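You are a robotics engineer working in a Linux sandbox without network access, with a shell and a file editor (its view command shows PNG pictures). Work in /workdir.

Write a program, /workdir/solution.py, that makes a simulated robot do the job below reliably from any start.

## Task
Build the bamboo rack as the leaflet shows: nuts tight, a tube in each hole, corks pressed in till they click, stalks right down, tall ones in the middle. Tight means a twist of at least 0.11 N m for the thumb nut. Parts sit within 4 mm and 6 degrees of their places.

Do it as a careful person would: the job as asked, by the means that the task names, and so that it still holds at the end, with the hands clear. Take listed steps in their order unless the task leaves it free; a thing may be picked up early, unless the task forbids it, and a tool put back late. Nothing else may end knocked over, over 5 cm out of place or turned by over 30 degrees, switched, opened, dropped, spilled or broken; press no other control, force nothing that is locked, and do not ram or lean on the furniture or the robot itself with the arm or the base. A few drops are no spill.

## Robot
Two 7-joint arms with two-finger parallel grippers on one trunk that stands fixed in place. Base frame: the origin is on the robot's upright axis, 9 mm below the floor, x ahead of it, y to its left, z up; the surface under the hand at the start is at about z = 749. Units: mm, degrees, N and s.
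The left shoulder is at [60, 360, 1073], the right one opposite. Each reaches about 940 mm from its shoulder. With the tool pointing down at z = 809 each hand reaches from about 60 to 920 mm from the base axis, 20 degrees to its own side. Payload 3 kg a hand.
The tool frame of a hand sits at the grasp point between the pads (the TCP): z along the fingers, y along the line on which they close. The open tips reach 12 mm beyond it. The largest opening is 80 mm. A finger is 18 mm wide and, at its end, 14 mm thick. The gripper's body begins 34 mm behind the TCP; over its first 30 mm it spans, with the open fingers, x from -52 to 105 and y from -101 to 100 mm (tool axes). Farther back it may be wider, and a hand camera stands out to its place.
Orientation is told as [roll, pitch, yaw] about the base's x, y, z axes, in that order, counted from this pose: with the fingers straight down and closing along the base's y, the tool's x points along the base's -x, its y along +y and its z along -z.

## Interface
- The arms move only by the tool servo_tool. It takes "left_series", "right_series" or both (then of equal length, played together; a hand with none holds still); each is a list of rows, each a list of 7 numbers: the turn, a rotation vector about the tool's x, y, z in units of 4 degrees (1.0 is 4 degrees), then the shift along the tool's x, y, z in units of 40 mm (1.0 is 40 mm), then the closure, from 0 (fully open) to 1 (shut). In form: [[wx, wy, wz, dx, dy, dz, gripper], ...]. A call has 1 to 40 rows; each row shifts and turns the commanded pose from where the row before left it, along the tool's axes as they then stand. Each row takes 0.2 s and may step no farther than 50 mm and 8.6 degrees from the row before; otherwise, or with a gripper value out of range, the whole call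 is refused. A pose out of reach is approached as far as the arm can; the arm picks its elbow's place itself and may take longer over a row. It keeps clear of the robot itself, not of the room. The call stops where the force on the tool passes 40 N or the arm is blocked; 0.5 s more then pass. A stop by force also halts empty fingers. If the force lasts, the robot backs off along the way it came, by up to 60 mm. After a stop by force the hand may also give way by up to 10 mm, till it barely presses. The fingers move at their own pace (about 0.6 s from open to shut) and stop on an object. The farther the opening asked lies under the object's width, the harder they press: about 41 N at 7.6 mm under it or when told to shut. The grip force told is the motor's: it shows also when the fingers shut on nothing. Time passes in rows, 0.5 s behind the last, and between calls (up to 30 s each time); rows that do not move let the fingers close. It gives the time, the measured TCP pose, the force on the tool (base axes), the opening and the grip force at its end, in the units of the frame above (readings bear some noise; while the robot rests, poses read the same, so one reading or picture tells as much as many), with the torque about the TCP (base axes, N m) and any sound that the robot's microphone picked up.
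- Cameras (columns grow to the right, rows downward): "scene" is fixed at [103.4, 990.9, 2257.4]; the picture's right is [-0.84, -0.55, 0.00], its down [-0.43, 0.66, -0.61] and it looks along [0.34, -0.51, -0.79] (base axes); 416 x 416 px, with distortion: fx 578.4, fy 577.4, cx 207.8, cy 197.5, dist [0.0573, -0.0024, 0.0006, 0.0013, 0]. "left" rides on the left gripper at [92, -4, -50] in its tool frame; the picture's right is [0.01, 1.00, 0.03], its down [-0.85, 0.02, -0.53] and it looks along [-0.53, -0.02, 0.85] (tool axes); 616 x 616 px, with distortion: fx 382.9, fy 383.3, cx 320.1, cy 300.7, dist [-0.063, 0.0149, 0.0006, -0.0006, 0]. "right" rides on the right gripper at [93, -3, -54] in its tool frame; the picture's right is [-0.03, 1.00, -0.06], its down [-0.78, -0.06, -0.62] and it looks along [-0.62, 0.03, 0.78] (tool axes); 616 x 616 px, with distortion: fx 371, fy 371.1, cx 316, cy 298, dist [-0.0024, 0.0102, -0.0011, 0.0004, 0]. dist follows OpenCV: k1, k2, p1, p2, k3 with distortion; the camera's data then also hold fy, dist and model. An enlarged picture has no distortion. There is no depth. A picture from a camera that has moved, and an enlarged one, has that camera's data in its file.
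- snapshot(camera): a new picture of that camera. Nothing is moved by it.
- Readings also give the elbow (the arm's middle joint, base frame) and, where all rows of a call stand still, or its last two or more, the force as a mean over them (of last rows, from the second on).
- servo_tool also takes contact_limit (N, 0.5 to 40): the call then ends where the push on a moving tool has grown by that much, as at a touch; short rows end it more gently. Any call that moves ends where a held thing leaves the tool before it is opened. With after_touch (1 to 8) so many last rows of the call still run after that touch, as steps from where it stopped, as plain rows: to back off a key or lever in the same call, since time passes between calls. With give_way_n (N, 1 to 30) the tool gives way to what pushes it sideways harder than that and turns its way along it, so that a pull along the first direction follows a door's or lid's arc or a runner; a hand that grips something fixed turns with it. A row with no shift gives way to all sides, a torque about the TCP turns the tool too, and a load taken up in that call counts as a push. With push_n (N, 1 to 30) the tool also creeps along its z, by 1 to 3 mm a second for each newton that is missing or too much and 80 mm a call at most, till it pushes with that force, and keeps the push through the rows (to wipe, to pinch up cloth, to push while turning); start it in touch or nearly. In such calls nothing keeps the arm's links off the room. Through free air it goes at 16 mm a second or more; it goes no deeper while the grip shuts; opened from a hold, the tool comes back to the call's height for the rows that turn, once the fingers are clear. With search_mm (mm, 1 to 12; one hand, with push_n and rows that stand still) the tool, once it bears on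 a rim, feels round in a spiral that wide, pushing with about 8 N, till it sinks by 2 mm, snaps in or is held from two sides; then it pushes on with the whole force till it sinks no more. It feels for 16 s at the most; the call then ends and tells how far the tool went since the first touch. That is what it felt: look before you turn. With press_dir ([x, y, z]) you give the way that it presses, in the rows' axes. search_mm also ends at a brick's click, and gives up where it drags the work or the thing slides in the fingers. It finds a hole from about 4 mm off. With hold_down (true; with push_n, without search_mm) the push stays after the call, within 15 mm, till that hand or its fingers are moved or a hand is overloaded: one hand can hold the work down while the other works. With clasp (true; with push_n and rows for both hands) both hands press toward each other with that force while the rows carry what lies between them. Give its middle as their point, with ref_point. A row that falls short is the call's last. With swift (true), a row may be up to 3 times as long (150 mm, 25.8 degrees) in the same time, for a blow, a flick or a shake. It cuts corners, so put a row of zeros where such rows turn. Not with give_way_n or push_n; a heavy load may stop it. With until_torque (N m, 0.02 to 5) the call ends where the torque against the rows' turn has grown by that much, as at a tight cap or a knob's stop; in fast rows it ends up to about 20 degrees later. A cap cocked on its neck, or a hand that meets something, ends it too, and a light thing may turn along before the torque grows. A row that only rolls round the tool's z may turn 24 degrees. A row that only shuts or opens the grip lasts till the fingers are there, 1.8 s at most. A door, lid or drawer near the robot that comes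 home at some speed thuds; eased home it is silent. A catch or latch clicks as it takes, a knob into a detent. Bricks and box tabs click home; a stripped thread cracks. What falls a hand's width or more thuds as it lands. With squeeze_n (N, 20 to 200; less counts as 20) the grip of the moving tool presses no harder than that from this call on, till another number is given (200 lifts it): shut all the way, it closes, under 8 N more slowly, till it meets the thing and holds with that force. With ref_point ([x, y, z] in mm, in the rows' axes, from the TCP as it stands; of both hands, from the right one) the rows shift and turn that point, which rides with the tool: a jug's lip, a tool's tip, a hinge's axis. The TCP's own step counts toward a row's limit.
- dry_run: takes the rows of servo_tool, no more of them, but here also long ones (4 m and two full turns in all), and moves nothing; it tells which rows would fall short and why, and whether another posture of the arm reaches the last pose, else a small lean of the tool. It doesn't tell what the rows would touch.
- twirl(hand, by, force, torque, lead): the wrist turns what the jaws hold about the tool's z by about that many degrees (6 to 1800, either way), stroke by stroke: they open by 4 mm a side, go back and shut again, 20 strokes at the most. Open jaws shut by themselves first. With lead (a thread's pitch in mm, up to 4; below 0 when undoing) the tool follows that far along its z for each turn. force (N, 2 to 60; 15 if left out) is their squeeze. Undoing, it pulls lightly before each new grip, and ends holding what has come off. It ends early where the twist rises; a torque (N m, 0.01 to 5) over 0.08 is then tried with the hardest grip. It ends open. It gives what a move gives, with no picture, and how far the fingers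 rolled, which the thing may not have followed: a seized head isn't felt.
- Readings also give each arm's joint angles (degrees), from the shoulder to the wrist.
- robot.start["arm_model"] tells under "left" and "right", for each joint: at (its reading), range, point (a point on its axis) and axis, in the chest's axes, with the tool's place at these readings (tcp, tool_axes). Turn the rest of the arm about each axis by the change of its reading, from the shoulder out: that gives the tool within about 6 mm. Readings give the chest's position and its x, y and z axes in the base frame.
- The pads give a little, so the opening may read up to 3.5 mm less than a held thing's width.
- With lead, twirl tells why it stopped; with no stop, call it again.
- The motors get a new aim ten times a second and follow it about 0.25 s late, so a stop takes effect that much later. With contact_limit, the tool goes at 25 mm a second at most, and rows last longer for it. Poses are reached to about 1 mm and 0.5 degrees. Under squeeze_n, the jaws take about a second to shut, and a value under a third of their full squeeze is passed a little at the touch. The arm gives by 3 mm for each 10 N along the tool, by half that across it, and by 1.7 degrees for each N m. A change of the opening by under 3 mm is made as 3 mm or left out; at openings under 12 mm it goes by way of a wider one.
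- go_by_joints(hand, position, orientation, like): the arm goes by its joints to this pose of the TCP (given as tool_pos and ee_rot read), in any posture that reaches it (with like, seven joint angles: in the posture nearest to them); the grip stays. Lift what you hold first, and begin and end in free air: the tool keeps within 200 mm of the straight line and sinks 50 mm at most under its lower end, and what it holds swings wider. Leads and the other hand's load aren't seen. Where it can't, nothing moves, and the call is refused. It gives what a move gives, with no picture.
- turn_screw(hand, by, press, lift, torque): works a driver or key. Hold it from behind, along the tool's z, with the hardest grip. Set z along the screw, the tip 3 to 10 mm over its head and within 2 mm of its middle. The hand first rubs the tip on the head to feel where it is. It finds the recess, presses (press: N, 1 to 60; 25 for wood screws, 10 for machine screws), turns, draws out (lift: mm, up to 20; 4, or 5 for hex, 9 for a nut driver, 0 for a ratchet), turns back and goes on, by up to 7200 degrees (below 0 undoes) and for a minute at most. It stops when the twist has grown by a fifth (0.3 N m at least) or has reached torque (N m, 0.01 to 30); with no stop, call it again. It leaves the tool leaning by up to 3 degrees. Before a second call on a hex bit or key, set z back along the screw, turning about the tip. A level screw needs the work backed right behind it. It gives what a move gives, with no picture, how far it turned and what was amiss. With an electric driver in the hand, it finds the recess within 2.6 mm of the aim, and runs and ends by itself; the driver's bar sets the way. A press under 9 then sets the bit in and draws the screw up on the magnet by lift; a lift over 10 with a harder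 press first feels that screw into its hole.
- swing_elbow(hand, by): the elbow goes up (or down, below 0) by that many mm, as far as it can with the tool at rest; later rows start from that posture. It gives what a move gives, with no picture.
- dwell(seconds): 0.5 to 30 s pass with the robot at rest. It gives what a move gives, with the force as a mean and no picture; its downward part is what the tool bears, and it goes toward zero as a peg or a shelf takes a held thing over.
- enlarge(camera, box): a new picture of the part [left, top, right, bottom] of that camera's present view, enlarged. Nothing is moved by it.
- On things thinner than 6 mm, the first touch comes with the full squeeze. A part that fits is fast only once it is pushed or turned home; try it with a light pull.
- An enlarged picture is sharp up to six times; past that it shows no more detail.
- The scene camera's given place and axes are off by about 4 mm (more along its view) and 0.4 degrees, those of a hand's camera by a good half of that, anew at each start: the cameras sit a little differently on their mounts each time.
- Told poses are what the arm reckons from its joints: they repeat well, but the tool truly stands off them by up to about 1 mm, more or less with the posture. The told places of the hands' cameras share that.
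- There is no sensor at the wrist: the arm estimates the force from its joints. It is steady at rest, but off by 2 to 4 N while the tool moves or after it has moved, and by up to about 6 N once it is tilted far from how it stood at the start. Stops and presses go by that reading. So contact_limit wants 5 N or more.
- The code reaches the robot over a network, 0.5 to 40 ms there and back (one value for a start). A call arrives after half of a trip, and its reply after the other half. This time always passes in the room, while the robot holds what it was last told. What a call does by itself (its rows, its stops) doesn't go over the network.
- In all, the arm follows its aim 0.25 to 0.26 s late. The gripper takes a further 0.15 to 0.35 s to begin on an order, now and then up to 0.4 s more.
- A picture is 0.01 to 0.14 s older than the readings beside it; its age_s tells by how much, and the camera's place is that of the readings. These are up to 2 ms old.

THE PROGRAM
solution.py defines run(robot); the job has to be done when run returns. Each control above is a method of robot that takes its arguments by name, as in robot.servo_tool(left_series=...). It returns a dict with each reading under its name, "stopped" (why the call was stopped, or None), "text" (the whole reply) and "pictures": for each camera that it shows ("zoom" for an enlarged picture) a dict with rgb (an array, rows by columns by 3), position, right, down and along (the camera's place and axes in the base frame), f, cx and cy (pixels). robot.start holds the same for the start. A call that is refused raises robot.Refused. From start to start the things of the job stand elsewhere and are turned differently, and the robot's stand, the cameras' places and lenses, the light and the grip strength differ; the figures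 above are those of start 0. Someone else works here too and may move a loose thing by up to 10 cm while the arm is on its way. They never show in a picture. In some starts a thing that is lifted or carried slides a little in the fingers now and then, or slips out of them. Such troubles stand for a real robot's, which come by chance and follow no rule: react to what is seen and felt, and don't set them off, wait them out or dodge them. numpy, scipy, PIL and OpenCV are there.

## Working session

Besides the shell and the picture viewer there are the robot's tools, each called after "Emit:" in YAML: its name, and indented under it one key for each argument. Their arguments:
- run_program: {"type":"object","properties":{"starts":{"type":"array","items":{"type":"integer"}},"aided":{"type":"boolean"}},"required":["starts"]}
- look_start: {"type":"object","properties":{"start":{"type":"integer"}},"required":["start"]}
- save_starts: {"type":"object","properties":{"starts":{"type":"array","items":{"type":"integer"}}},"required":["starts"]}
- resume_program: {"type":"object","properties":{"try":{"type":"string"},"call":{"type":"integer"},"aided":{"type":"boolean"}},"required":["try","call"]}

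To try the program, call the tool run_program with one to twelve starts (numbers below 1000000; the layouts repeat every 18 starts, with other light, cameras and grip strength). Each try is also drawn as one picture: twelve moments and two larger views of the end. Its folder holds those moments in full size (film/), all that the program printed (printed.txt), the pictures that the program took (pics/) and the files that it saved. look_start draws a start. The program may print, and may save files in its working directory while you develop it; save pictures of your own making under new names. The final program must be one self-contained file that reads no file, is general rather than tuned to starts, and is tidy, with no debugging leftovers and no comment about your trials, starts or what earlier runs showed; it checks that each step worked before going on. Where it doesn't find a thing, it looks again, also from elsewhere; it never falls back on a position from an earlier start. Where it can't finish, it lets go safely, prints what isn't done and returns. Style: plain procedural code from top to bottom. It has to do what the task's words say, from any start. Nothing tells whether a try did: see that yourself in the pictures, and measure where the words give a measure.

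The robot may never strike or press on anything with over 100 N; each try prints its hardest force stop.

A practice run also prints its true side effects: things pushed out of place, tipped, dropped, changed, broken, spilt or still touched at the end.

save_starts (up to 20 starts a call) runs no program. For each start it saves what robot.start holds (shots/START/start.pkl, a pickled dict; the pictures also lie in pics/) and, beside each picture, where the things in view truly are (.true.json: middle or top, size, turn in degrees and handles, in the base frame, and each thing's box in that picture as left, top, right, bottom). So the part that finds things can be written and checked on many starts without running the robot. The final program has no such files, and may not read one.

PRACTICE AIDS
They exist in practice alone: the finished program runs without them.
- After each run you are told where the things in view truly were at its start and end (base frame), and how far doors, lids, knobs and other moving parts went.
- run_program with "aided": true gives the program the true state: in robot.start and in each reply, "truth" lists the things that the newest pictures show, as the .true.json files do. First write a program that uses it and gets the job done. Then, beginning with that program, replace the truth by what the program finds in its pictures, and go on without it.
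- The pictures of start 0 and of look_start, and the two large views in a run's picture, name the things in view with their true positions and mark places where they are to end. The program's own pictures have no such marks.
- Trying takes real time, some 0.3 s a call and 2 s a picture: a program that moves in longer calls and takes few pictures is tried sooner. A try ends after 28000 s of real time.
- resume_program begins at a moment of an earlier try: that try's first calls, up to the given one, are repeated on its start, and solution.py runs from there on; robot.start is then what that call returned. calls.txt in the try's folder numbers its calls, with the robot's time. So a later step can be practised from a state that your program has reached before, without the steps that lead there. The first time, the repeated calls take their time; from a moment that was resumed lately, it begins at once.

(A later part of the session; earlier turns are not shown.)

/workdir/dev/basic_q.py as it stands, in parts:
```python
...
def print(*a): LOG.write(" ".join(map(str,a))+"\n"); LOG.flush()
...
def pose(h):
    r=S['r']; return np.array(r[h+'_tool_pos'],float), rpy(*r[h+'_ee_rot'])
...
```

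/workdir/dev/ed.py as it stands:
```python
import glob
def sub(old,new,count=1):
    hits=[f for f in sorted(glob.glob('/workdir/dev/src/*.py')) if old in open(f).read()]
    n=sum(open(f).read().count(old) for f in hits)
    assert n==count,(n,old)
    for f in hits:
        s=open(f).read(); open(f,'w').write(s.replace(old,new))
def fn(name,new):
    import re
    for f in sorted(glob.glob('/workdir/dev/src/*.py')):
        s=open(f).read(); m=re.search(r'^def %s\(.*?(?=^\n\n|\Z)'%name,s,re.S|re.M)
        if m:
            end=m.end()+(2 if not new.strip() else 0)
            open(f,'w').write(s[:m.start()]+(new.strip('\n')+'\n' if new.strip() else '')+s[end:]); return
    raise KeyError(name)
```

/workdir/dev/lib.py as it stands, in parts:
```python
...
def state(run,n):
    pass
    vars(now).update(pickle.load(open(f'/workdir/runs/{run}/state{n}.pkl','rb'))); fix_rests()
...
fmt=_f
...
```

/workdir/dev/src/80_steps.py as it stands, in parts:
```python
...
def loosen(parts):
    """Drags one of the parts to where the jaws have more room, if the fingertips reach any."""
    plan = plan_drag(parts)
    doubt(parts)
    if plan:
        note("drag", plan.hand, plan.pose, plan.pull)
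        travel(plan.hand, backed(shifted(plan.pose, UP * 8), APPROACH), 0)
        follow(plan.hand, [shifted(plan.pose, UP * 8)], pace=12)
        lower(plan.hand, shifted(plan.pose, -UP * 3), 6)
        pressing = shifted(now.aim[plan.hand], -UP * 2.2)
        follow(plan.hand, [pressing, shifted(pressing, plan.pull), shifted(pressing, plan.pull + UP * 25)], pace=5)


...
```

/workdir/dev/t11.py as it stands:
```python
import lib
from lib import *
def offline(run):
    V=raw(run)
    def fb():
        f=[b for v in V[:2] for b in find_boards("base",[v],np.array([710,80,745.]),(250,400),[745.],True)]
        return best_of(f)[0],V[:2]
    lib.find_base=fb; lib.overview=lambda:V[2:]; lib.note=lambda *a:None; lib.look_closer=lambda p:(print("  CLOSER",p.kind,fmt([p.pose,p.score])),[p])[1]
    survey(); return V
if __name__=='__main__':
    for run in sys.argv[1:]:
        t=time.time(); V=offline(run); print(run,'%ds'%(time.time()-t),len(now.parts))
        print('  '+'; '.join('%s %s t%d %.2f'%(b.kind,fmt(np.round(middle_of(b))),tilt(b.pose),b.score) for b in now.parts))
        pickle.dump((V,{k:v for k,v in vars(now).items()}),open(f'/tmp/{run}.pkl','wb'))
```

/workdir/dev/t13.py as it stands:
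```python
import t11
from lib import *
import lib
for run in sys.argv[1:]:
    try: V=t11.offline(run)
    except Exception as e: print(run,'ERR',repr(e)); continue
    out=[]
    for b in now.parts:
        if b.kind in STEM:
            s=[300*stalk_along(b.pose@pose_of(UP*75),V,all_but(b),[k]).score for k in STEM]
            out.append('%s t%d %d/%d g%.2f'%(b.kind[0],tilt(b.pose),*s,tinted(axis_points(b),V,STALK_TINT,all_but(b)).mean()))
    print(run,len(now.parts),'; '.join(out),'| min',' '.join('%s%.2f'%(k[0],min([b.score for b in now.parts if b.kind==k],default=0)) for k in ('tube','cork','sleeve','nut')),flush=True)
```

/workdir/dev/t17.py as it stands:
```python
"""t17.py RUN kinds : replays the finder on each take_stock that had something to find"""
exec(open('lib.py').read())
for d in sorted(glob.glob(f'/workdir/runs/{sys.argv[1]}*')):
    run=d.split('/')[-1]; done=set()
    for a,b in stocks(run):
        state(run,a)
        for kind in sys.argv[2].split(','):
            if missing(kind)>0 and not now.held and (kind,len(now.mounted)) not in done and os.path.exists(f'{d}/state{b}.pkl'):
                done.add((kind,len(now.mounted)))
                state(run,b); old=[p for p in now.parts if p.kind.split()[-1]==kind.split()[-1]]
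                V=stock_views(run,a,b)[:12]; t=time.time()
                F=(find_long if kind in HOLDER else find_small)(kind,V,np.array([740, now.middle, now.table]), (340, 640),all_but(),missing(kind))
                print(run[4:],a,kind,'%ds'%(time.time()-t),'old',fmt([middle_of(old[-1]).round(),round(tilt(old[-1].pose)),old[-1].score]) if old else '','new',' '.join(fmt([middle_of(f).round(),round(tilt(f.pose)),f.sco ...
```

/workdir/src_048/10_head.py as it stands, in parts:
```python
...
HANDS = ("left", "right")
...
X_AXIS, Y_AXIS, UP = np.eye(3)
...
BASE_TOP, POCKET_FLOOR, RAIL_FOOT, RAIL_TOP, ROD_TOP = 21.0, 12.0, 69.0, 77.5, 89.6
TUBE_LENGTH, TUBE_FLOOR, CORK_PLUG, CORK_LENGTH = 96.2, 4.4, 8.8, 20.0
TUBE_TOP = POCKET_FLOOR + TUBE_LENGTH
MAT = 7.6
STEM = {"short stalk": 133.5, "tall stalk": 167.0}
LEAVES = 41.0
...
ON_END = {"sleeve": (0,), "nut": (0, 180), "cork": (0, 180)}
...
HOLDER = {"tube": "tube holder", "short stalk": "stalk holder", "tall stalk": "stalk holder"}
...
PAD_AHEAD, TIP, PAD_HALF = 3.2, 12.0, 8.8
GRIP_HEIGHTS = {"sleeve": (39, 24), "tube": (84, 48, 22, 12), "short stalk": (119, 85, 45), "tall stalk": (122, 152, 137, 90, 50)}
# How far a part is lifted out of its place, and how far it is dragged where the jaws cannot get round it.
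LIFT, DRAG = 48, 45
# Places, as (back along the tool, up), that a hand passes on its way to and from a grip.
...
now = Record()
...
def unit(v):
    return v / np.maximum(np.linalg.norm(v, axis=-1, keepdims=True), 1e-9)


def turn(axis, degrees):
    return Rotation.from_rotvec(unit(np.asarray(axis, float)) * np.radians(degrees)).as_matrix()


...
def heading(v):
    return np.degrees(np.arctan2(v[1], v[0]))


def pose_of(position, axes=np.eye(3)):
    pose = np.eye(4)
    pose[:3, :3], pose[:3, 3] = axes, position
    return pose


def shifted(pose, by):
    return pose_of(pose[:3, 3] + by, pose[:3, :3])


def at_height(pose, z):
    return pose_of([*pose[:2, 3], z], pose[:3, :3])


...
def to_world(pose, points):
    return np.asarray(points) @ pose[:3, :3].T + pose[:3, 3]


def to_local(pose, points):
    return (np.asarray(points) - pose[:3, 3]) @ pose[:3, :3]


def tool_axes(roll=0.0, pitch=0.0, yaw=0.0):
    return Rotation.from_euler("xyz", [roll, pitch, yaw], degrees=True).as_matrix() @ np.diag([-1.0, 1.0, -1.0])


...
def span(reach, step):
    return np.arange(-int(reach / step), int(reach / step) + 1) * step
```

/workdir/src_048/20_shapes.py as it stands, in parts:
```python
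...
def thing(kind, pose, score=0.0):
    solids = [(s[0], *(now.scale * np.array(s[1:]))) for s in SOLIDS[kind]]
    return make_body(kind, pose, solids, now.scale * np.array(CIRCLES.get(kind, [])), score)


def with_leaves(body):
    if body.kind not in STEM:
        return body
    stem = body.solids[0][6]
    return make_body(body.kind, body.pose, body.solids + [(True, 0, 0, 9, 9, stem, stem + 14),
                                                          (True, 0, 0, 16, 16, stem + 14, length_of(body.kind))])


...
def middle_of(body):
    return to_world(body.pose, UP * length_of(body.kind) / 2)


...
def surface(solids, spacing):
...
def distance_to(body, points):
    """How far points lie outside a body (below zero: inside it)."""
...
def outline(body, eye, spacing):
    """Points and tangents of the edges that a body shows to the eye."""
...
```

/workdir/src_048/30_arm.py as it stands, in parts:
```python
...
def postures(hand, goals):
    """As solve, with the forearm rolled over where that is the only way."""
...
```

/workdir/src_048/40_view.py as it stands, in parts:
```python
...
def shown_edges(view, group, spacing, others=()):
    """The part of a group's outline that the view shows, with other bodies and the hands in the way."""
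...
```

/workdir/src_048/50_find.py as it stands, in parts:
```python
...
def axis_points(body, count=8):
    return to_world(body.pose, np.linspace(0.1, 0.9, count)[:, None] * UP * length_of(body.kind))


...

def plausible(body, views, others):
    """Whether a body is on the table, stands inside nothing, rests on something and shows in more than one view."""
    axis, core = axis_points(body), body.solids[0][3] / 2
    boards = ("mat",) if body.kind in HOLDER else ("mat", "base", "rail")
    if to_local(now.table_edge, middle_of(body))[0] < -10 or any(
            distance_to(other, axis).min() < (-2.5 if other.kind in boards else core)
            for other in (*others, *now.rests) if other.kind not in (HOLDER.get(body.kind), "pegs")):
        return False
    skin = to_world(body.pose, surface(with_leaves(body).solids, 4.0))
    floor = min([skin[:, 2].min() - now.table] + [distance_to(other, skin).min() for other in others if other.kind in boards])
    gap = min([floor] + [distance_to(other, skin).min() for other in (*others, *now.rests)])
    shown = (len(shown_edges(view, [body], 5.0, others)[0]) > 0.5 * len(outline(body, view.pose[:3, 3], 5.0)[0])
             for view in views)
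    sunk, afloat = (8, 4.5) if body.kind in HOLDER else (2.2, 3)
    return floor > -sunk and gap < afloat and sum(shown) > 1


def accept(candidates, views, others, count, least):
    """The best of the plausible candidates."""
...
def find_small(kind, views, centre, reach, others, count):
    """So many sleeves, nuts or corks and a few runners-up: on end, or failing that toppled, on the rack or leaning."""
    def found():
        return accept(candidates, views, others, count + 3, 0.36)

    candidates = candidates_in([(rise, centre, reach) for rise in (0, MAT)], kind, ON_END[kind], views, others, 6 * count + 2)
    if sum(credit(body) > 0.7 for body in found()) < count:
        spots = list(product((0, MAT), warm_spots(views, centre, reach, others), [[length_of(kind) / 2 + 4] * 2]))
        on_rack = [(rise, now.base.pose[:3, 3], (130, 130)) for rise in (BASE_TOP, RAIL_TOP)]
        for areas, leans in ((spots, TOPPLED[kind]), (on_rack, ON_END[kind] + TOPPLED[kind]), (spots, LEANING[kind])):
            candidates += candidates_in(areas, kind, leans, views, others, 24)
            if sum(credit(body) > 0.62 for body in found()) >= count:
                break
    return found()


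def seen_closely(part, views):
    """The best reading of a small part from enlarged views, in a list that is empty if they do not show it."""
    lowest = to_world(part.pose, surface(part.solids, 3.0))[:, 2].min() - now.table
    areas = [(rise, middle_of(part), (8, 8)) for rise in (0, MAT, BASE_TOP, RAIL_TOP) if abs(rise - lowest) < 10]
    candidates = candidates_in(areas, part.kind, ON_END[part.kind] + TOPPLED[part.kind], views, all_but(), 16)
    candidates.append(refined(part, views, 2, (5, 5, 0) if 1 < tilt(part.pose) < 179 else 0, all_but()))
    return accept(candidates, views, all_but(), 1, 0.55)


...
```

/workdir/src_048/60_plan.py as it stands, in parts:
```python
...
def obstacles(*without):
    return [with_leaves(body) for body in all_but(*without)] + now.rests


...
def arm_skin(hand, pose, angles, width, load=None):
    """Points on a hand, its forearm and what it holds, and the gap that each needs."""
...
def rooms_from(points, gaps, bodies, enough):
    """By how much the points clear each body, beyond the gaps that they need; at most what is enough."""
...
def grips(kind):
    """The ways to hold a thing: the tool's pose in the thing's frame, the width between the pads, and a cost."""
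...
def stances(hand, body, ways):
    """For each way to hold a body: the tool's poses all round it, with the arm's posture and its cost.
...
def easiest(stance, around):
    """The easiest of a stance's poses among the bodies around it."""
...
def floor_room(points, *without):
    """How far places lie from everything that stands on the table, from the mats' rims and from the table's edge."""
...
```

View /workdir/view/m.png

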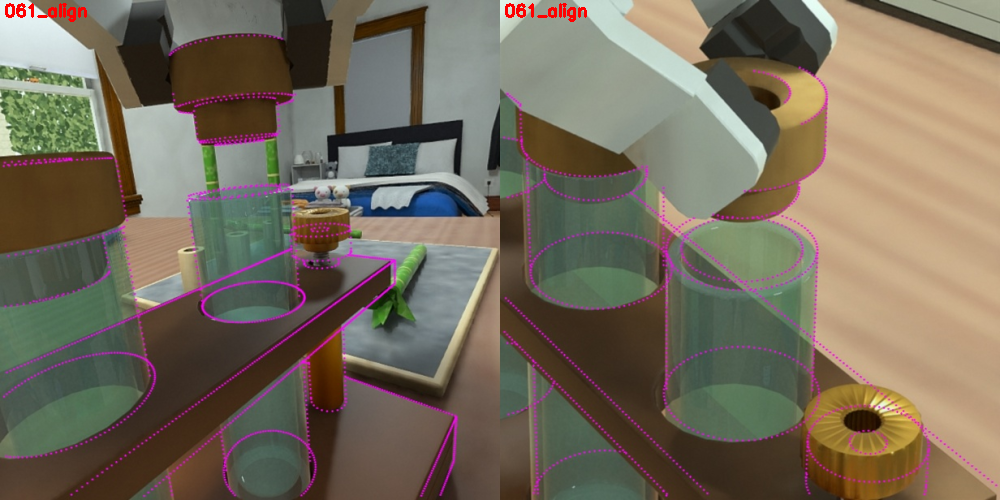

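```bash
cd /workdir/dev; cat > _e.py <<'EOF'
from ed import *
fn("plausible",'''def plausible(body, views, others):
    """Whether a body is on the table, stands inside nothing, rests on something and shows in more than one view."""
    def bears(other):
        return other.kind == "mat" or (body.kind in ON_END and other.kind != "blocks")

    axis, core = axis_points(body), body.solids[0][3] / 2
    if to_local(now.table_edge, middle_of(body))[0] < -10 or any(
            distance_to(other, axis).min() < (-2.5 if bears(other) else core)
            for other in (*others, *now.rests) if other.kind not in (HOLDER.get(body.kind), "pegs")):
        return False
    skin = to_world(body.pose, surface(with_leaves(body).solids, 4.0))
    floor = min([skin[:, 2].min() - now.table] + [distance_to(other, skin).min() for other in others if bears(other)])
    gap = min([floor] + [distance_to(other, skin).min() for other in (*others, *now.rests)])
    shown = (len(shown_edges(view, [body], 5.0, others)[0]) > 0.5 * len(outline(body, view.pose[:3, 3], 5.0)[0])
             for view in views)
    sunk, afloat = (2.2, 3) if body.kind in ON_END else (8, 4.5)
    return floor > -sunk and gap < afloat and sum(shown) > 1
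''')
sub("for rise in (BASE_TOP, RAIL_TOP)]","for rise in LEDGES]")
sub("for rise in (0, MAT, BASE_TOP, RAIL_TOP) if","for rise in (0, MAT, *LEDGES) if")
sub("""TUBE_TOP = POCKET_FLOOR + TUBE_LENGTH
""","""TUBE_TOP = POCKET_FLOOR + TUBE_LENGTH
LEDGES = (BASE_TOP, RAIL_TOP, TUBE_TOP)
""")
fn("plan_drag",'''def can_take(part, around):
    return any(easiest(stance, around).cost < 40 for hand in HANDS for stance in stances(hand, part, grips(part.kind)))


def stays_clear(points, gaps, way, around):
    """Whether points get no nearer to anything than they may, or already are, as they move a way."""
    shares = np.linspace(0, 1, int(np.linalg.norm(way) / 9) + 1)
    rooms = np.array([rooms_from(points + share * way, gaps, around, 0) for share in shares])
    return (rooms - rooms[0]).min() > -1


def drags(part):
    """The ways to draw a part over the table with the shut fingertips on top of it, the best first."""
    ways = [Record(pose=pose_of(0, tool_axes(0, lean)) @ pose_of([PAD_HALF * np.sign(lean), 0, -TIP]), width=0)
            for lean in span(60, 10)]
    skin, around, plans = to_world(part.pose, surface(part.solids, 4)), obstacles(part), []
    crest = skin[np.hypot(*(skin - middle_of(part)).T[:2]) < 6, 2].max()
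    top = thing("hole", at_height(pose_of(middle_of(part)), crest))
    touches = [(hand, easiest(stance, around)) for hand in HANDS for stance in stances(hand, top, ways)]
    pulls = [way * turn(UP, heading(part.pose[:3, 2]) + azimuth)[:, 0] for way, azimuth in product(DRAGS, range(0, 360, 20))]
    pulls = [pull for pull in pulls if crest < now.table + 45 and stays_clear(skin, np.zeros(len(skin)), pull, around)
             and to_local(now.table_edge, middle_of(part) + pull)[0] > 30]
    for (hand, touch), pull in product([(hand, touch) for hand, touch in touches if touch.cost < np.inf], pulls):
        (angles,), (awkward,) = postures(hand, shifted(touch.pose, pull))
        if awkward < np.inf and stays_clear(*arm_skin(hand, touch.pose, angles, 0), pull, around):
            rolling = np.linalg.norm(np.cross(unit(pull), part.pose[:3, 2]))
            room = np.minimum(floor_room(skin + pull, part), 50).mean()
            cost = touch.cost + awkward + np.linalg.norm(pull) / 10 + 40 * rolling - room
            plans.append(Record(hand=hand, part=part, pose=touch.pose, pull=pull, cost=cost))
    return sorted(plans, key=lambda plan: plan.cost)


def plan_drag(parts):
    """The best way to draw one of the parts out of a tight place, if possible to where it can be taken; or None."""
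    plans, tried = [plan for part in parts for plan in drags(part)], []
    for plan in plans:
        if all(plan.pull is not pull for pull in tried):
            tried.append(plan.pull)
            if can_take(thing(plan.part.kind, shifted(plan.part.pose, 0.8 * plan.pull)), obstacles(plan.part)):
                return plan
    return plans[0] if plans else None
''')
sub("LIFT, DRAG = 48, 45","LIFT, DRAGS = 48, (45, 90, 150)")
sub("and how far it is dragged where","and how far it may be dragged where")
EOF
python3 _e.py; cat > t27.py <<'EOF'
exec(open('lib.py').read())
for run,n,kind in (('048_start109',886,'short stalk'),('048_start109',1205,'short stalk'),('047_start111',224,'sleeve'),('047_start116',414,'cork'),('047_start109',181,'nut')):
    state(run,n); part=[p for p in now.parts if p.kind==kind][-1]; t=time.time()
    d=plan_drag([part]); print(run,n,d and fmt([d.hand,d.pose,d.pull,d.cost,can_take(thing(kind,shifted(part.pose,.8*d.pull)),obstacles(part))]),'%ds'%(time.time()-t),flush=True)
EOF
(timeout 550 python3 t27.py > _a.txt 2>&1 & (timeout 200 python3 t17.py 048_start112 cork; timeout 350 python3 t13.py 039_start97 046_start108 048_start106 048_start82 048_start112 | cut -c1-220) > _b.txt 2>&1; wait); cat _a.txt _b.txt
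```

```text
048_start109 886 [left <[633.4 -27 779.8] z[0.85 0.15 -0.5] x10> [-84.8 30 0] 2.49 True] 20s
048_start109 1205 [right <[589.2 5.58 779] z[0.3 0.17 -0.94] x-150> [-6.41 -44.5 0] -4.49 True] 19s
047_start111 224 [right <[562.7 111.2 775.2] z[0.75 0.13 -0.64] x10> [-9.97 89.4 0] -21.5 True] 4s
047_start116 414 None 1s
047_start109 181 None 1s
start112 415 cork 11s old [[652 -288 750] 0 1.06] new [[652 -288 750] 0 1.06] 
start112 547 cork 51s old [[704 -184 749] 0 0.86] new [[671 36 847] 0 0.91] 
start112 728 cork 60s old  new [[1033 712 745] 92 0.42] []
  CLOSER nut [<[608.9 -159.1 752.2] z[-1 -0.02 0.01] x170> 0.66]
039_start97 17 s t0 241/214 g0.98; t t0 209/270 g0.99; s t0 230/182 g0.98; t t87 236/268 g1.00 | min t0.59 c0.79 s1.03 n0.66
046_start108 17 s t0 232/182 g0.92; s t83 228/192 g0.94; t t89 233/251 g0.92; t t89 222/262 g0.92 | min t0.54 c0.86 s1.04 n0.94
048_start106 17 s t0 239/191 g0.99; t t0 159/232 g0.86; s t89 240/203 g0.99; t t87 226/260 g0.98 | min t0.60 c0.80 s1.01 n0.95
048_start82 17 s t0 233/177 g0.98; t t0 156/221 g0.85; t t89 190/227 g0.91; s t0 172/130 g0.85 | min t0.53 c0.90 s0.93 n0.98
048_start112 17 t t87 234/275 g1.00; s t86 222/187 g1.00; t t88 220/257 g1.00; s t89 228/223 g0.99 | min t0.58 c0.93 s1.05 n0.99
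```

```bash
cd /workdir/dev; cat > _e.py <<'EOF'
from ed import *
fn("plausible",'''def plausible(body, views, others):
    """Whether a body is on the table, stands inside nothing, rests on something and shows in more than one view."""
    axis, core = axis_points(body), body.solids[0][3] / 2
    floors, sunk, afloat = (("mat", "base", "rail", "tube"), 2.2, 3) if body.kind in ON_END else (("mat",), 8, 4.5)
    if to_local(now.table_edge, middle_of(body))[0] < -10 or any(
            distance_to(other, axis).min() < (-2.5 if other.kind in floors else core)
            for other in (*others, *now.rests) if other.kind not in (HOLDER.get(body.kind), "pegs")):
        return False
    skin = to_world(body.pose, surface(with_leaves(body).solids, 4.0))
    gaps = [(distance_to(other, skin).min(), other.kind) for other in (*others, *now.rests)]
    floor = min([skin[:, 2].min() - now.table] + [gap for gap, kind in gaps if kind in floors])
    shown = (len(shown_edges(view, [body], 5.0, others)[0]) > 0.5 * len(outline(body, view.pose[:3, 3], 5.0)[0])
             for view in views)
    return floor > -sunk and min(floor, min(gaps)[0]) < afloat and sum(shown) > 1
''')
EOF
python3 _e.py; python3 build.py final; cp /workdir/solution.py /workdir/dev/final_a.py; awk '{l=length($0); if(l>120)a++; if(l>130)b++; if(l>140)c++} END{print a,b,c}' ../solution.py; which pyflakes flake8 black pycodestyle; sed -n '110,$p' src/10_head.py; cat src/30_arm.py
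```

```text
2190 lines
72 9 2
TRIES, PATIENCE = 4, 18

# What the program knows at present; run() fills it.
now = Record()


class Setback(Exception):
    """A step did not work out."""


# ---------------------------------------------------------------- poses

def unit(v):
    return v / np.maximum(np.linalg.norm(v, axis=-1, keepdims=True), 1e-9)


def turn(axis, degrees):
    return Rotation.from_rotvec(unit(np.asarray(axis, float)) * np.radians(degrees)).as_matrix()


def turn_onto(a, b):
    """The least rotation that takes direction a to direction b."""
    axis = np.cross(a, b)
    if np.linalg.norm(axis) < 1e-9:
        axis = np.cross(a, X_AXIS if abs(a[0]) < 0.9 else Y_AXIS)
    return turn(axis, angle_between(a, b))


def angle_between(a, b):
    return np.degrees(np.arctan2(np.linalg.norm(np.cross(a, b)), np.dot(a, b)))


def heading(v):
    return np.degrees(np.arctan2(v[1], v[0]))


def pose_of(position, axes=np.eye(3)):
    pose = np.eye(4)
    pose[:3, :3], pose[:3, 3] = axes, position
    return pose


def shifted(pose, by):
    return pose_of(pose[:3, 3] + by, pose[:3, :3])


def at_height(pose, z):
    return pose_of([*pose[:2, 3], z], pose[:3, :3])


def inverse(pose):
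    return pose_of(-pose[:3, 3] @ pose[:3, :3], pose[:3, :3].T)


def to_world(pose, points):
    return np.asarray(points) @ pose[:3, :3].T + pose[:3, 3]


def to_local(pose, points):
    return (np.asarray(points) - pose[:3, 3]) @ pose[:3, :3]


def tool_axes(roll=0.0, pitch=0.0, yaw=0.0):
    return Rotation.from_euler("xyz", [roll, pitch, yaw], degrees=True).as_matrix() @ np.diag([-1.0, 1.0, -1.0])


def orientation_of(pose):
    """Roll, pitch and yaw of a tool's pose."""
    axes = pose[:3, :3] @ tool_axes()
    yaw = heading(axes[:, 0])
    axes = turn(UP, -yaw) @ axes
    return np.array([heading([axes[1, 1], -axes[1, 2]]), heading([axes[0, 0], -axes[2, 0]]), yaw]).tolist()


def difference(pose, goal):
    """Shift and rotation vector (radians) that lead from one pose to another."""
    return np.r_[goal[:3, 3] - pose[:3, 3], Rotation.from_matrix(goal[:3, :3] @ pose[:3, :3].T).as_rotvec()]


def advanced(pose, step):
    return pose_of(pose[:3, 3] + step[:3], Rotation.from_rotvec(step[3:]).as_matrix() @ pose[:3, :3])


def tilt(pose):
    return angle_between(pose[:3, 2], UP)


def grid(*ranges):
    return np.stack(np.meshgrid(*ranges, indexing="ij"), -1).reshape(-1, len(ranges)).astype(float)


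def span(reach, step):
    return np.arange(-int(reach / step), int(reach / step) + 1) * step


# ---------------------------------------------------------------- arms

def call(control, **arguments):
    reply = getattr(now.robot, control)(**arguments)
    now.read.update(reply)
    sounds = " ".join(line for line in reply["text"].splitlines() if line.startswith("heard"))
    now.clicked = (now.clicked or "snap" in sounds or "click" in sounds) and "pop" not in sounds
    if "hand" in arguments:
        now.aim[arguments["hand"]] = tool(arguments["hand"])
    return reply


def tool(hand):
    return pose_of(now.read[hand + "_tool_pos"], tool_axes(*now.read[hand + "_ee_rot"]))


def opening(hand):
    return now.read[hand + "_grip_width"]


def joints(hand):
    return np.array(now.read[hand + "_joint angles"], float)


def shoulder(hand):
    return to_world(now.chest, now.arms[hand]["point"][0])


def backed(pose, by):
    return shifted(pose, -by * pose[:3, 2])


def kinematics(hand, angles):
    """For rows of joint angles: the tool's poses, and a point on and the direction of each joint's axis."""
    model = now.arms[hand]
    pose, points, axes = np.tile(now.chest, (len(angles), 1, 1)), [], []
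    for point, axis, change in zip(np.array(model["point"]), unit(np.array(model["axis"])), (angles - model["at"]).T):
        points.append(pose[:, :3, :3] @ point + pose[:, :3, 3])
        axes.append(pose[:, :3, :3] @ axis)
        step = np.tile(np.eye(4), (len(angles), 1, 1))
        step[:, :3, :3] = Rotation.from_rotvec(np.radians(change)[:, None] * axis).as_matrix()
        step[:, :3, 3] = point - step[:, :3, :3] @ point
        pose = pose @ step
    return pose @ pose_of(model["tcp"], np.transpose(model["tool_axes"])), np.stack(points, 1), np.stack(axes, 1)


def solve(hand, goals, guess):
    """Joint angles, elbow up, for tool poses; and how awkward each is, which is infinite where it is out of reach."""
    low, high = np.transpose(now.arms[hand]["range"])
    angles = guess + np.zeros((len(goals), 7))
    for step in range(22):
        poses, points, axes = kinematics(hand, angles)
        twist = Rotation.from_matrix(goals[:, :3, :3] @ poses[:, :3, :3].transpose(0, 2, 1))
        error = np.c_[(goals[:, :3, 3] - poses[:, :3, 3]) / 300, twist.as_rotvec()]
        if step == 0:
            angles[:, 6] += 2 * np.degrees(np.arctan2((twist.as_quat()[:, :3] * axes[:, 6]).sum(1), twist.as_quat()[:, 3]))
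        else:
            slope = np.concatenate([np.cross(axes, poses[:, None, :3, 3] - points) / 300, axes], 2)
            ease = -np.radians(angles) * [0, 0, 0.8, 0, 0.1, 0, 0] * (step < 16)
            wanted = error - np.einsum("nj,nji->ni", ease, slope)
            change = ease + (slope @ np.linalg.solve(slope.transpose(0, 2, 1) @ slope + 0.002 * np.eye(6), wanted[..., None]))[..., 0]
            angles += np.degrees(change) / np.maximum(1, abs(change).max(1, keepdims=True) / 0.5)
        angles[:, 6] = (angles[:, 6] - (low[6] + high[6]) / 2 + 180) % 360 + (low[6] + high[6]) / 2 - 180
        angles[:, :6] = np.clip(angles[:, :6], np.maximum(low[:6] + 6, [-180, -180, -180, 33, -180, -180]), high[:6] - 6)
    room = np.minimum(angles - low, high - angles)
    awkward = (np.maximum(0, 1 - room / [30, 30, 30, 50, 70, 40, 45]) ** 2).sum(1) * 4 + np.maximum(0, 1 - angles[:, 3] / 55) * 3
    return angles, np.where((abs(error).max(1) < 0.003) & (room[:, 6] > 15), awkward, np.inf)


def postures(hand, goals):
    """As solve, with the forearm rolled over where that is the only way."""
    goals = np.reshape(goals, (-1, 4, 4))
    angles, awkward = np.zeros((len(goals), 7)), np.full(len(goals), np.inf)
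    wrists = goals[:, :3, 3] - 207 * goals[:, :3, 2] - shoulder(hand)
    near = np.linalg.norm(wrists, axis=1) < 800
    swivel = np.outer(heading(wrists.T), np.eye(7)[0]) * now.arms[hand]["axis"][0][2]
    for forearm_roll, steepest in ((0, -1.1), (110, -0.8), (-110, -0.8)):
        chosen = near & np.isinf(awkward) & (goals[:, 2, 2] > steepest) & (goals[:, 2, 2] < 0.1)
        if chosen.any():
            angles[chosen], awkward[chosen] = solve(hand, goals[chosen], swivel[chosen] + [0, 25, 0, 90, forearm_roll, 65, 0])
    return angles, awkward


def follow(hand, poses, width=None, pace=44, rest=1, **options):
    """Moves the tool straight from pose to pose, pace mm a row; tells whether it went all the way.

    Rows count from the pose that the arm aims at. The tool always sticks a little off that,
    so its readings correct the reckoned aim only in part.
    """
    if width is not None:
        now.closure[hand] = float(np.clip(1 - width / 80, 0, 1))
    rows, start, aim = [], tool(hand), now.aim[hand]
    for goal in poses:
        step = difference(aim, goal)
        count = int(max(np.linalg.norm(step[:3]), 300 * np.linalg.norm(step[3:])) / pace) + 1
        for _ in range(count):
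            shift, twist = step.reshape(2, 3) @ aim[:3, :3] / count
            rows.append([*np.degrees(twist) / 4, *shift / 40, now.closure[hand]])
            aim = advanced(aim, step / count)
    rows, now.aim[hand] = np.array(rows + [[0] * 6 + [now.closure[hand]]] * rest).tolist(), aim
    for first in range(0, len(rows), 40):
        reply = call("servo_tool", **{hand + "_series": rows[first:first + 40]}, **options)
        if reply["stopped"] or "out of reach" in reply["text"]:
            now.aim[hand] = tool(hand)
            return False
    if np.linalg.norm(now.read[hand + "_contact_force"]) < 2.5 or miss(hand, start) > 25 and not options:
        trust = min(0.25 + miss(hand, start) / 500, 0.8) if miss(hand, aim) < 3 else 1
        now.aim[hand] = advanced(aim, trust * difference(aim, tool(hand)))
    return True


def miss(hand, goal):
    """How far the tool is from a pose; a degree counts as a millimetre."""
    step = difference(tool(hand), goal)
    return max(np.linalg.norm(step[:3]), np.degrees(np.linalg.norm(step[3:])))


def set_jaws(hand, width, **options):
    follow(hand, [], width, rest=2, **options)

which: no pyflakes in (/usr/local/sbin:/usr/local/bin:/usr/sbin:/usr/bin:/sbin:/bin)
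which: no flake8 in (/usr/local/sbin:/usr/local/bin:/usr/sbin:/usr/bin:/sbin:/bin)
which: no black in (/usr/local/sbin:/usr/local/bin:/usr/sbin:/usr/bin:/sbin:/bin)
which: no pycodestyle in (/usr/local/sbin:/usr/local/bin:/usr/sbin:/usr/bin:/sbin:/bin)
```

```bash
cd /workdir/dev; cat > lint.py <<'EOF'
import ast,re,builtins,collections
s=open('/workdir/solution.py').read(); T=ast.parse(s)
loads=collections.Counter(n.id for n in ast.walk(T) if isinstance(n,ast.Name) and isinstance(n.ctx,ast.Load))
top=[]
for n in T.body:
    if isinstance(n,(ast.FunctionDef,ast.ClassDef)): top.append(n.name)
    elif isinstance(n,ast.Assign): top+=[x.id for t in n.targets for x in ast.walk(t) if isinstance(x,ast.Name)]
    elif isinstance(n,(ast.Import,ast.ImportFrom)): top+=[a.asname or a.name for a in n.names]
print('unused',[t for t in top if not loads[t]],'dups',[t for t,c in collections.Counter(top).items() if c>1])
for f in T.body:
    if isinstance(f,ast.FunctionDef):
        st={n.id for n in ast.walk(f) if isinstance(n,ast.Name) and isinstance(n.ctx,ast.Store)}|{a.arg for a in ast.walk(f) if isinstance(a,ast.arg)}|{g.name for g in ast.walk(f) if isinstance(g,ast.FunctionDef) and g is not f}
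        ld={n.id for n in ast.walk(f) if isinstance(n,ast.Name) and isinstance(n.ctx,ast.Load)}
        u=st-ld-{'_'}; d=ld-st-set(top)-set(dir(builtins))
        if u or d: print(f.name,'unused',u,'undefined',d)
L=s.split('\n')
print('blank runs',[i for i in range(len(L)-3) if not any(L[i:i+3])],'def spacing',[i+1 for i,l in enumerate(L) if l.startswith('def ') and not(L[i-1].startswith('@') or (not L[i-1] and (not L[i-2] or L[i-2].startswith('# ---'))))],'long',sum(len(l)>120 for l in L))
EOF
python3 lint.py; grep -nE '.{121,}' src/*.py | grep -vE ':\s*(note|show)\(' | sed 's/^src\///; s/_[a-z]*\.py//'
```

```text
unused ['run'] dups []
build unused set() undefined {'setback'}
blank runs [] def spacing [] long 72
10:90:# The thread's pitch, and the twist (N m) that must be felt: the 0.11 that is asked and a margin for the reading's error.
10:93:DIP = ((14, -2.6, 0, -1), (14, -2.6, 0, 3.5), (14, 0, 0, 4), (14, 0.4, 1.5, 4.5), (14, 0.4, 1.5, 4.5), (14, 0.7, -1.5, 5),
10:98:# The pads' middle and the fingertips lie this far ahead of the TCP; long parts are held at these heights, the best first.
10:100:GRIP_HEIGHTS = {"sleeve": (39, 24), "tube": (84, 48, 22, 12), "short stalk": (119, 85, 45), "tall stalk": (122, 152, 137, 90, 50)}
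10:105:SWEEP = ((0, 0), (0, 12), (12, 0), (0, 26), (26, 0), (0, 42), (42, 0), (0, 60), (0, 85), (APPROACH, 0), (APPROACH, 35), (APPROACH, 70))
10:107:SURVEY = ((-290, 0, 58, 400), (-200, -20, 82, 400), (0, 60, 55, 420), (0, 0, 52, 430), (50, 0, 85, 400), (0, -85, 58, 410))
30:56:            angles[:, 6] += 2 * np.degrees(np.arctan2((twist.as_quat()[:, :3] * axes[:, 6]).sum(1), twist.as_quat()[:, 3]))
30:61:            change = ease + (slope @ np.linalg.solve(slope.transpose(0, 2, 1) @ slope + 0.002 * np.eye(6), wanted[..., None]))[..., 0]
30:64:        angles[:, :6] = np.clip(angles[:, :6], np.maximum(low[:6] + 6, [-180, -180, -180, 33, -180, -180]), high[:6] - 6)
30:66:    awkward = (np.maximum(0, 1 - room / [30, 30, 30, 50, 70, 40, 45]) ** 2).sum(1) * 4 + np.maximum(0, 1 - angles[:, 3] / 55) * 3
30:80:            angles[chosen], awkward[chosen] = solve(hand, goals[chosen], swivel[chosen] + [0, 25, 0, 90, forearm_roll, 65, 0])
40:10:        maps = cv2.initUndistortRectifyMap(given, np.array(picture["dist"], float), None, lens, rgb.shape[1::-1], cv2.CV_32F)
40:140:    """For outline points: the direction in which they can be measured, the way to the nearest edge, and its clearness."""
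40:156:    offset = steps[1:-1] + 0.75 * np.clip((after - before) / (2 * np.maximum(2 * here - before - after, 1e-6)), -0.5, 0.5)
40:192:        rows, ways, weights, widths = np.vstack(rows), np.concatenate(ways), np.concatenate(weights), np.concatenate(widths)
40:197:        steps = [(state * spreads)[6 * g:6 * g + 6].reshape(2, 3) @ frame[:3, :3].T for g, (frame, _, _) in enumerate(slacks)]
40:198:        changes = [advanced(pose_of(frame[:3, 3]), step.ravel()) @ pose_of(-frame[:3, 3]) for (frame, _, _), step in zip(slacks, steps)]
40:205:    body = fit([[body]], [(pose_of(middle_of(body), body.pose[:3, :3]), shifts, turns)], views, others=others, **options)[0][0]
50:50:    holes = [hole for z in heights for hole in sweep(thing("hole", pose_of(UP * (z + top * scale))), views, centre, reach, 40)]
50:121:    return now.table + MAT * now.scale * any(distance_to(body, inside)[0] < 0 for body in now.scenery if body.kind == "mat")
50:166:        ring = np.sort([look_up(view.warmth, pixels + 22 * zoom * turn(UP, angle)[:2, 0]) for angle in range(0, 360, 30)], 0)
50:198:        for body, bonus in zip(bodies, warmth(np.reshape([middle_of(body) for body in bodies], (-1, 3)), views, others)):
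50:205:    return by_warmth([refined(body, views, 2.5, (12, 12, 0) if 1 < tilt(body.pose) < 179 else 0, others) for body in rough])
50:213:    candidates = candidates_in([(rise, centre, reach) for rise in (0, MAT)], kind, ON_END[kind], views, others, 6 * count + 2)
50:282:    """The stalk on the axis of a pose. Its green length, pale nodes and dark leaves tell its kind and which way it lies."""
50:293:    node = np.clip(5 * (red - np.maximum(np.roll(red, 5), np.roll(red, -5))), 0, 1) * np.roll(green, 6) * np.roll(green, -6)
50:310:    """There are two stalks of each kind: of three that seem alike, the one that passes best for the other kind is of that."""
50:314:            readings = [(part, *(stalk_along(part.pose @ pose_of(UP * 75), views, all_but(part), [kind]) for kind in kinds))
50:332:        paling.append(look_up(tint(view, end), pixels) @ [-1, -1, 1, 1] * (slant > 0.45) * look_up(view.free, pixels).all())
50:340:    points = grid(span(reach[0], 6), span(reach[1], 6), np.arange(4, length_of(kind) + 12, 6)) + [*centre[:2], now.table]
50:349:        runs += [(middle_of(body), UP) for body in sweep(thing(kind, pose_of(UP * (now.table + 4))), views, centre, reach, 30)
60:53:    parts = [(surface(solids[:2], 3.5), 1.0, 0.5), (surface(solids[2:6], 5), 2.0, 0.5), (surface(solids[6:], 12), 7.0, 0)]
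60:54:    return (np.vstack([points for points, _, _ in parts]), np.concatenate([np.full(len(points), gap) for points, gap, _ in parts]),
60:62:    held = to_world(load.pose, surface(with_leaves(thing(load.kind, load.pose)).solids, 8)) if load else np.zeros((0, 3))
60:95:        return [grip([x * size, side * 26.2 * size, POCKET_FLOOR * size + 1.5 + extent(lean)], lean, 29.5 * size, abs(x) / 10 + abs(lean) / 4)
60:106:            heights = [extent(lean) + (2.5 if kind == "nut" else 9.5) if abs(lean) <= 90 else length_of(kind) - extent(lean) - 1.5]
60:111:            way = grip([np.sign(lean) * out, 0, height], lean, width, rank + out / 5 + abs(lean) / (12 if kind in PROUD else 90) + 0.7 * (lean % 90 > 0))
60:122:                   cost=8 + (out + abs(aside)) / 2) for out, aside in product((3.5, 7), (0, -4.5, 4.5)) if kind in ON_END]
60:128:        return np.array([body.pose @ pose_of(0, turn(UP, spin)) for spin in ((0,) if body.kind == "base" else (0, 180))])
60:195:                    stance.best = Record(cost=stance.costs[k] + cost, pose=stance.poses[k], width=width, body=stance.body)
60:271:    strain = np.clip((right.max() - 745) / 12, 0, 4) + np.clip((left.max() - 780) / 20, 0, 4) + max(0, farthest - 745) / 12
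60:339:    pulls = [way * turn(UP, heading(part.pose[:3, 2]) + azimuth)[:, 0] for way, azimuth in product(DRAGS, range(0, 360, 20))]
60:380:    for part, other in sorted(product(parts, now.parts), key=lambda pair: distance_to(pair[0], axis_points(pair[1])).min()):
60:403:    poses = np.array([shifted(pose, rise * UP + slant * max(0, rise - 60) * inward) for rise, slant in product(rises, slants)])
60:405:    chosen = (np.minimum(awkward, 20).reshape(len(rises), -1) + 4 * slants).argmin(1) + len(slants) * np.arange(len(rises))
60:410:    """Poses and postures, a row apart, as the joints turn from one pose and posture to another without the tool sagging."""
60:445:    climb, descent = ([rung for rung in rungs[1:level + 1] if rung[0][2, 3] > end[2, 3]] for rungs, end in ((up, start), (down, goal)))
70:15:    return all(clearance(*arm_skin(hand, pose, angles, 80, load_of(hand)), bodies, margin) >= margin for pose, angles in way)
70:29:        call("go_by_joints", hand=hand, position=high[:3, 3].tolist(), orientation=orientation_of(high), like=posture.tolist())
70:84:        found = [board for view in views[-2:] for board in find_boards("base", [view], aim, (250, 400), [now.table], True)]
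70:100:            views += [look_from(hand, mat_middle(hand) + SIDE[hand] * aside * Y_AXIS, SIDE[hand] * azimuth, elevation, distance)
70:119:    now.parts = [rail for rail in find_boards("rail", views, centre, reach, [now.table + 17.5], True)[:1] if rail.score > 0.6]
70:177:    match = np.array([scores([one], views, shifts, others, 3.0) for one in turned]) - 0.002 * np.linalg.norm(shifts, axis=1)
70:186:    """Turns a view a little so that it shows the rack at the right height, and with sideways also at the right place."""
70:190:        match = scores(rack(), [view], shifts @ view.pose[:3, :3].T, others, 2.5) - 0.025 * np.linalg.norm(shifts, axis=1)
70:219:            now.base = thing("base", pose_of([*board.pose[:2, 3], now.table], turn(UP, yaw))) if board.score > 0.35 else now.base
70:244:    """Counts the part of a step as mounted, or as loose if it is stuck above its place; tells whether it shows at all."""
70:282:    poses = [tool(hand)] + [view_pose(hand, point, *place) for place in product(range(0, 360, 15), (20, 32), (340, 420, 520))]
80:105:    """Sets the held part down at a free place, as gently as its lie in the fingers allows, or else where it was taken."""
80:150:    """Views of the held part over its seat. The free hand looks from two sides if the holding one cannot see the seat."""
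80:162:    """Brings the held part upright and exactly over its seat; gives the tool's pose at which its foot meets the rack."""
80:191:    """Dips one side of a cork into its tube, draws it to the wall in a zigzag and rights it, so that it finds the middle."""
80:216:        if short < 2.7 or not reach or opening(hand) < now.held.width - 5 or (now.held.kind in STEM and short > depth - 6):
80:252:    """Where a mounted part stands and how far it rises above its place; it no longer counts as mounted if it has gone."""
80:271:    """Brings the handier tool, pointing down, over a mounted part, for work that high above its foot; gives the hand."""
80:307:    """Takes a hand off a nut and finds the rack again; gives the angle by which the rack has turned along with the nut."""
80:311:    guesses = [start @ on_base(step[1], 0) @ pose_of(0, turn(UP, -angle)) @ on_base(-step[1], 0) for angle in (0, 7, 14)]
80:322:    """Turns a seated nut on a little with the hardest grip; gives the twist, which is what falls away as the jaws open."""
80:332:    """Twirls a nut down its rod with a light grip, then wrenches it until it is felt to be tight twice, or very clearly."""
80:337:        follow(hand, [backed(upright_over(hand, nut, grip.pose[2, 3]), way) for way in (15, 0)], pace=5, contact_limit=9)
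80:415:                     camera_error=dict.fromkeys(HANDS, np.eye(4)), scenery=[], rests=[], parts=[], vain=[], failed_grips=[], mounted={},
80:416:                     held=None, unfastened=None, unsure=False, clicked=False, setbacks=0, chance=np.random.default_rng(0))
```

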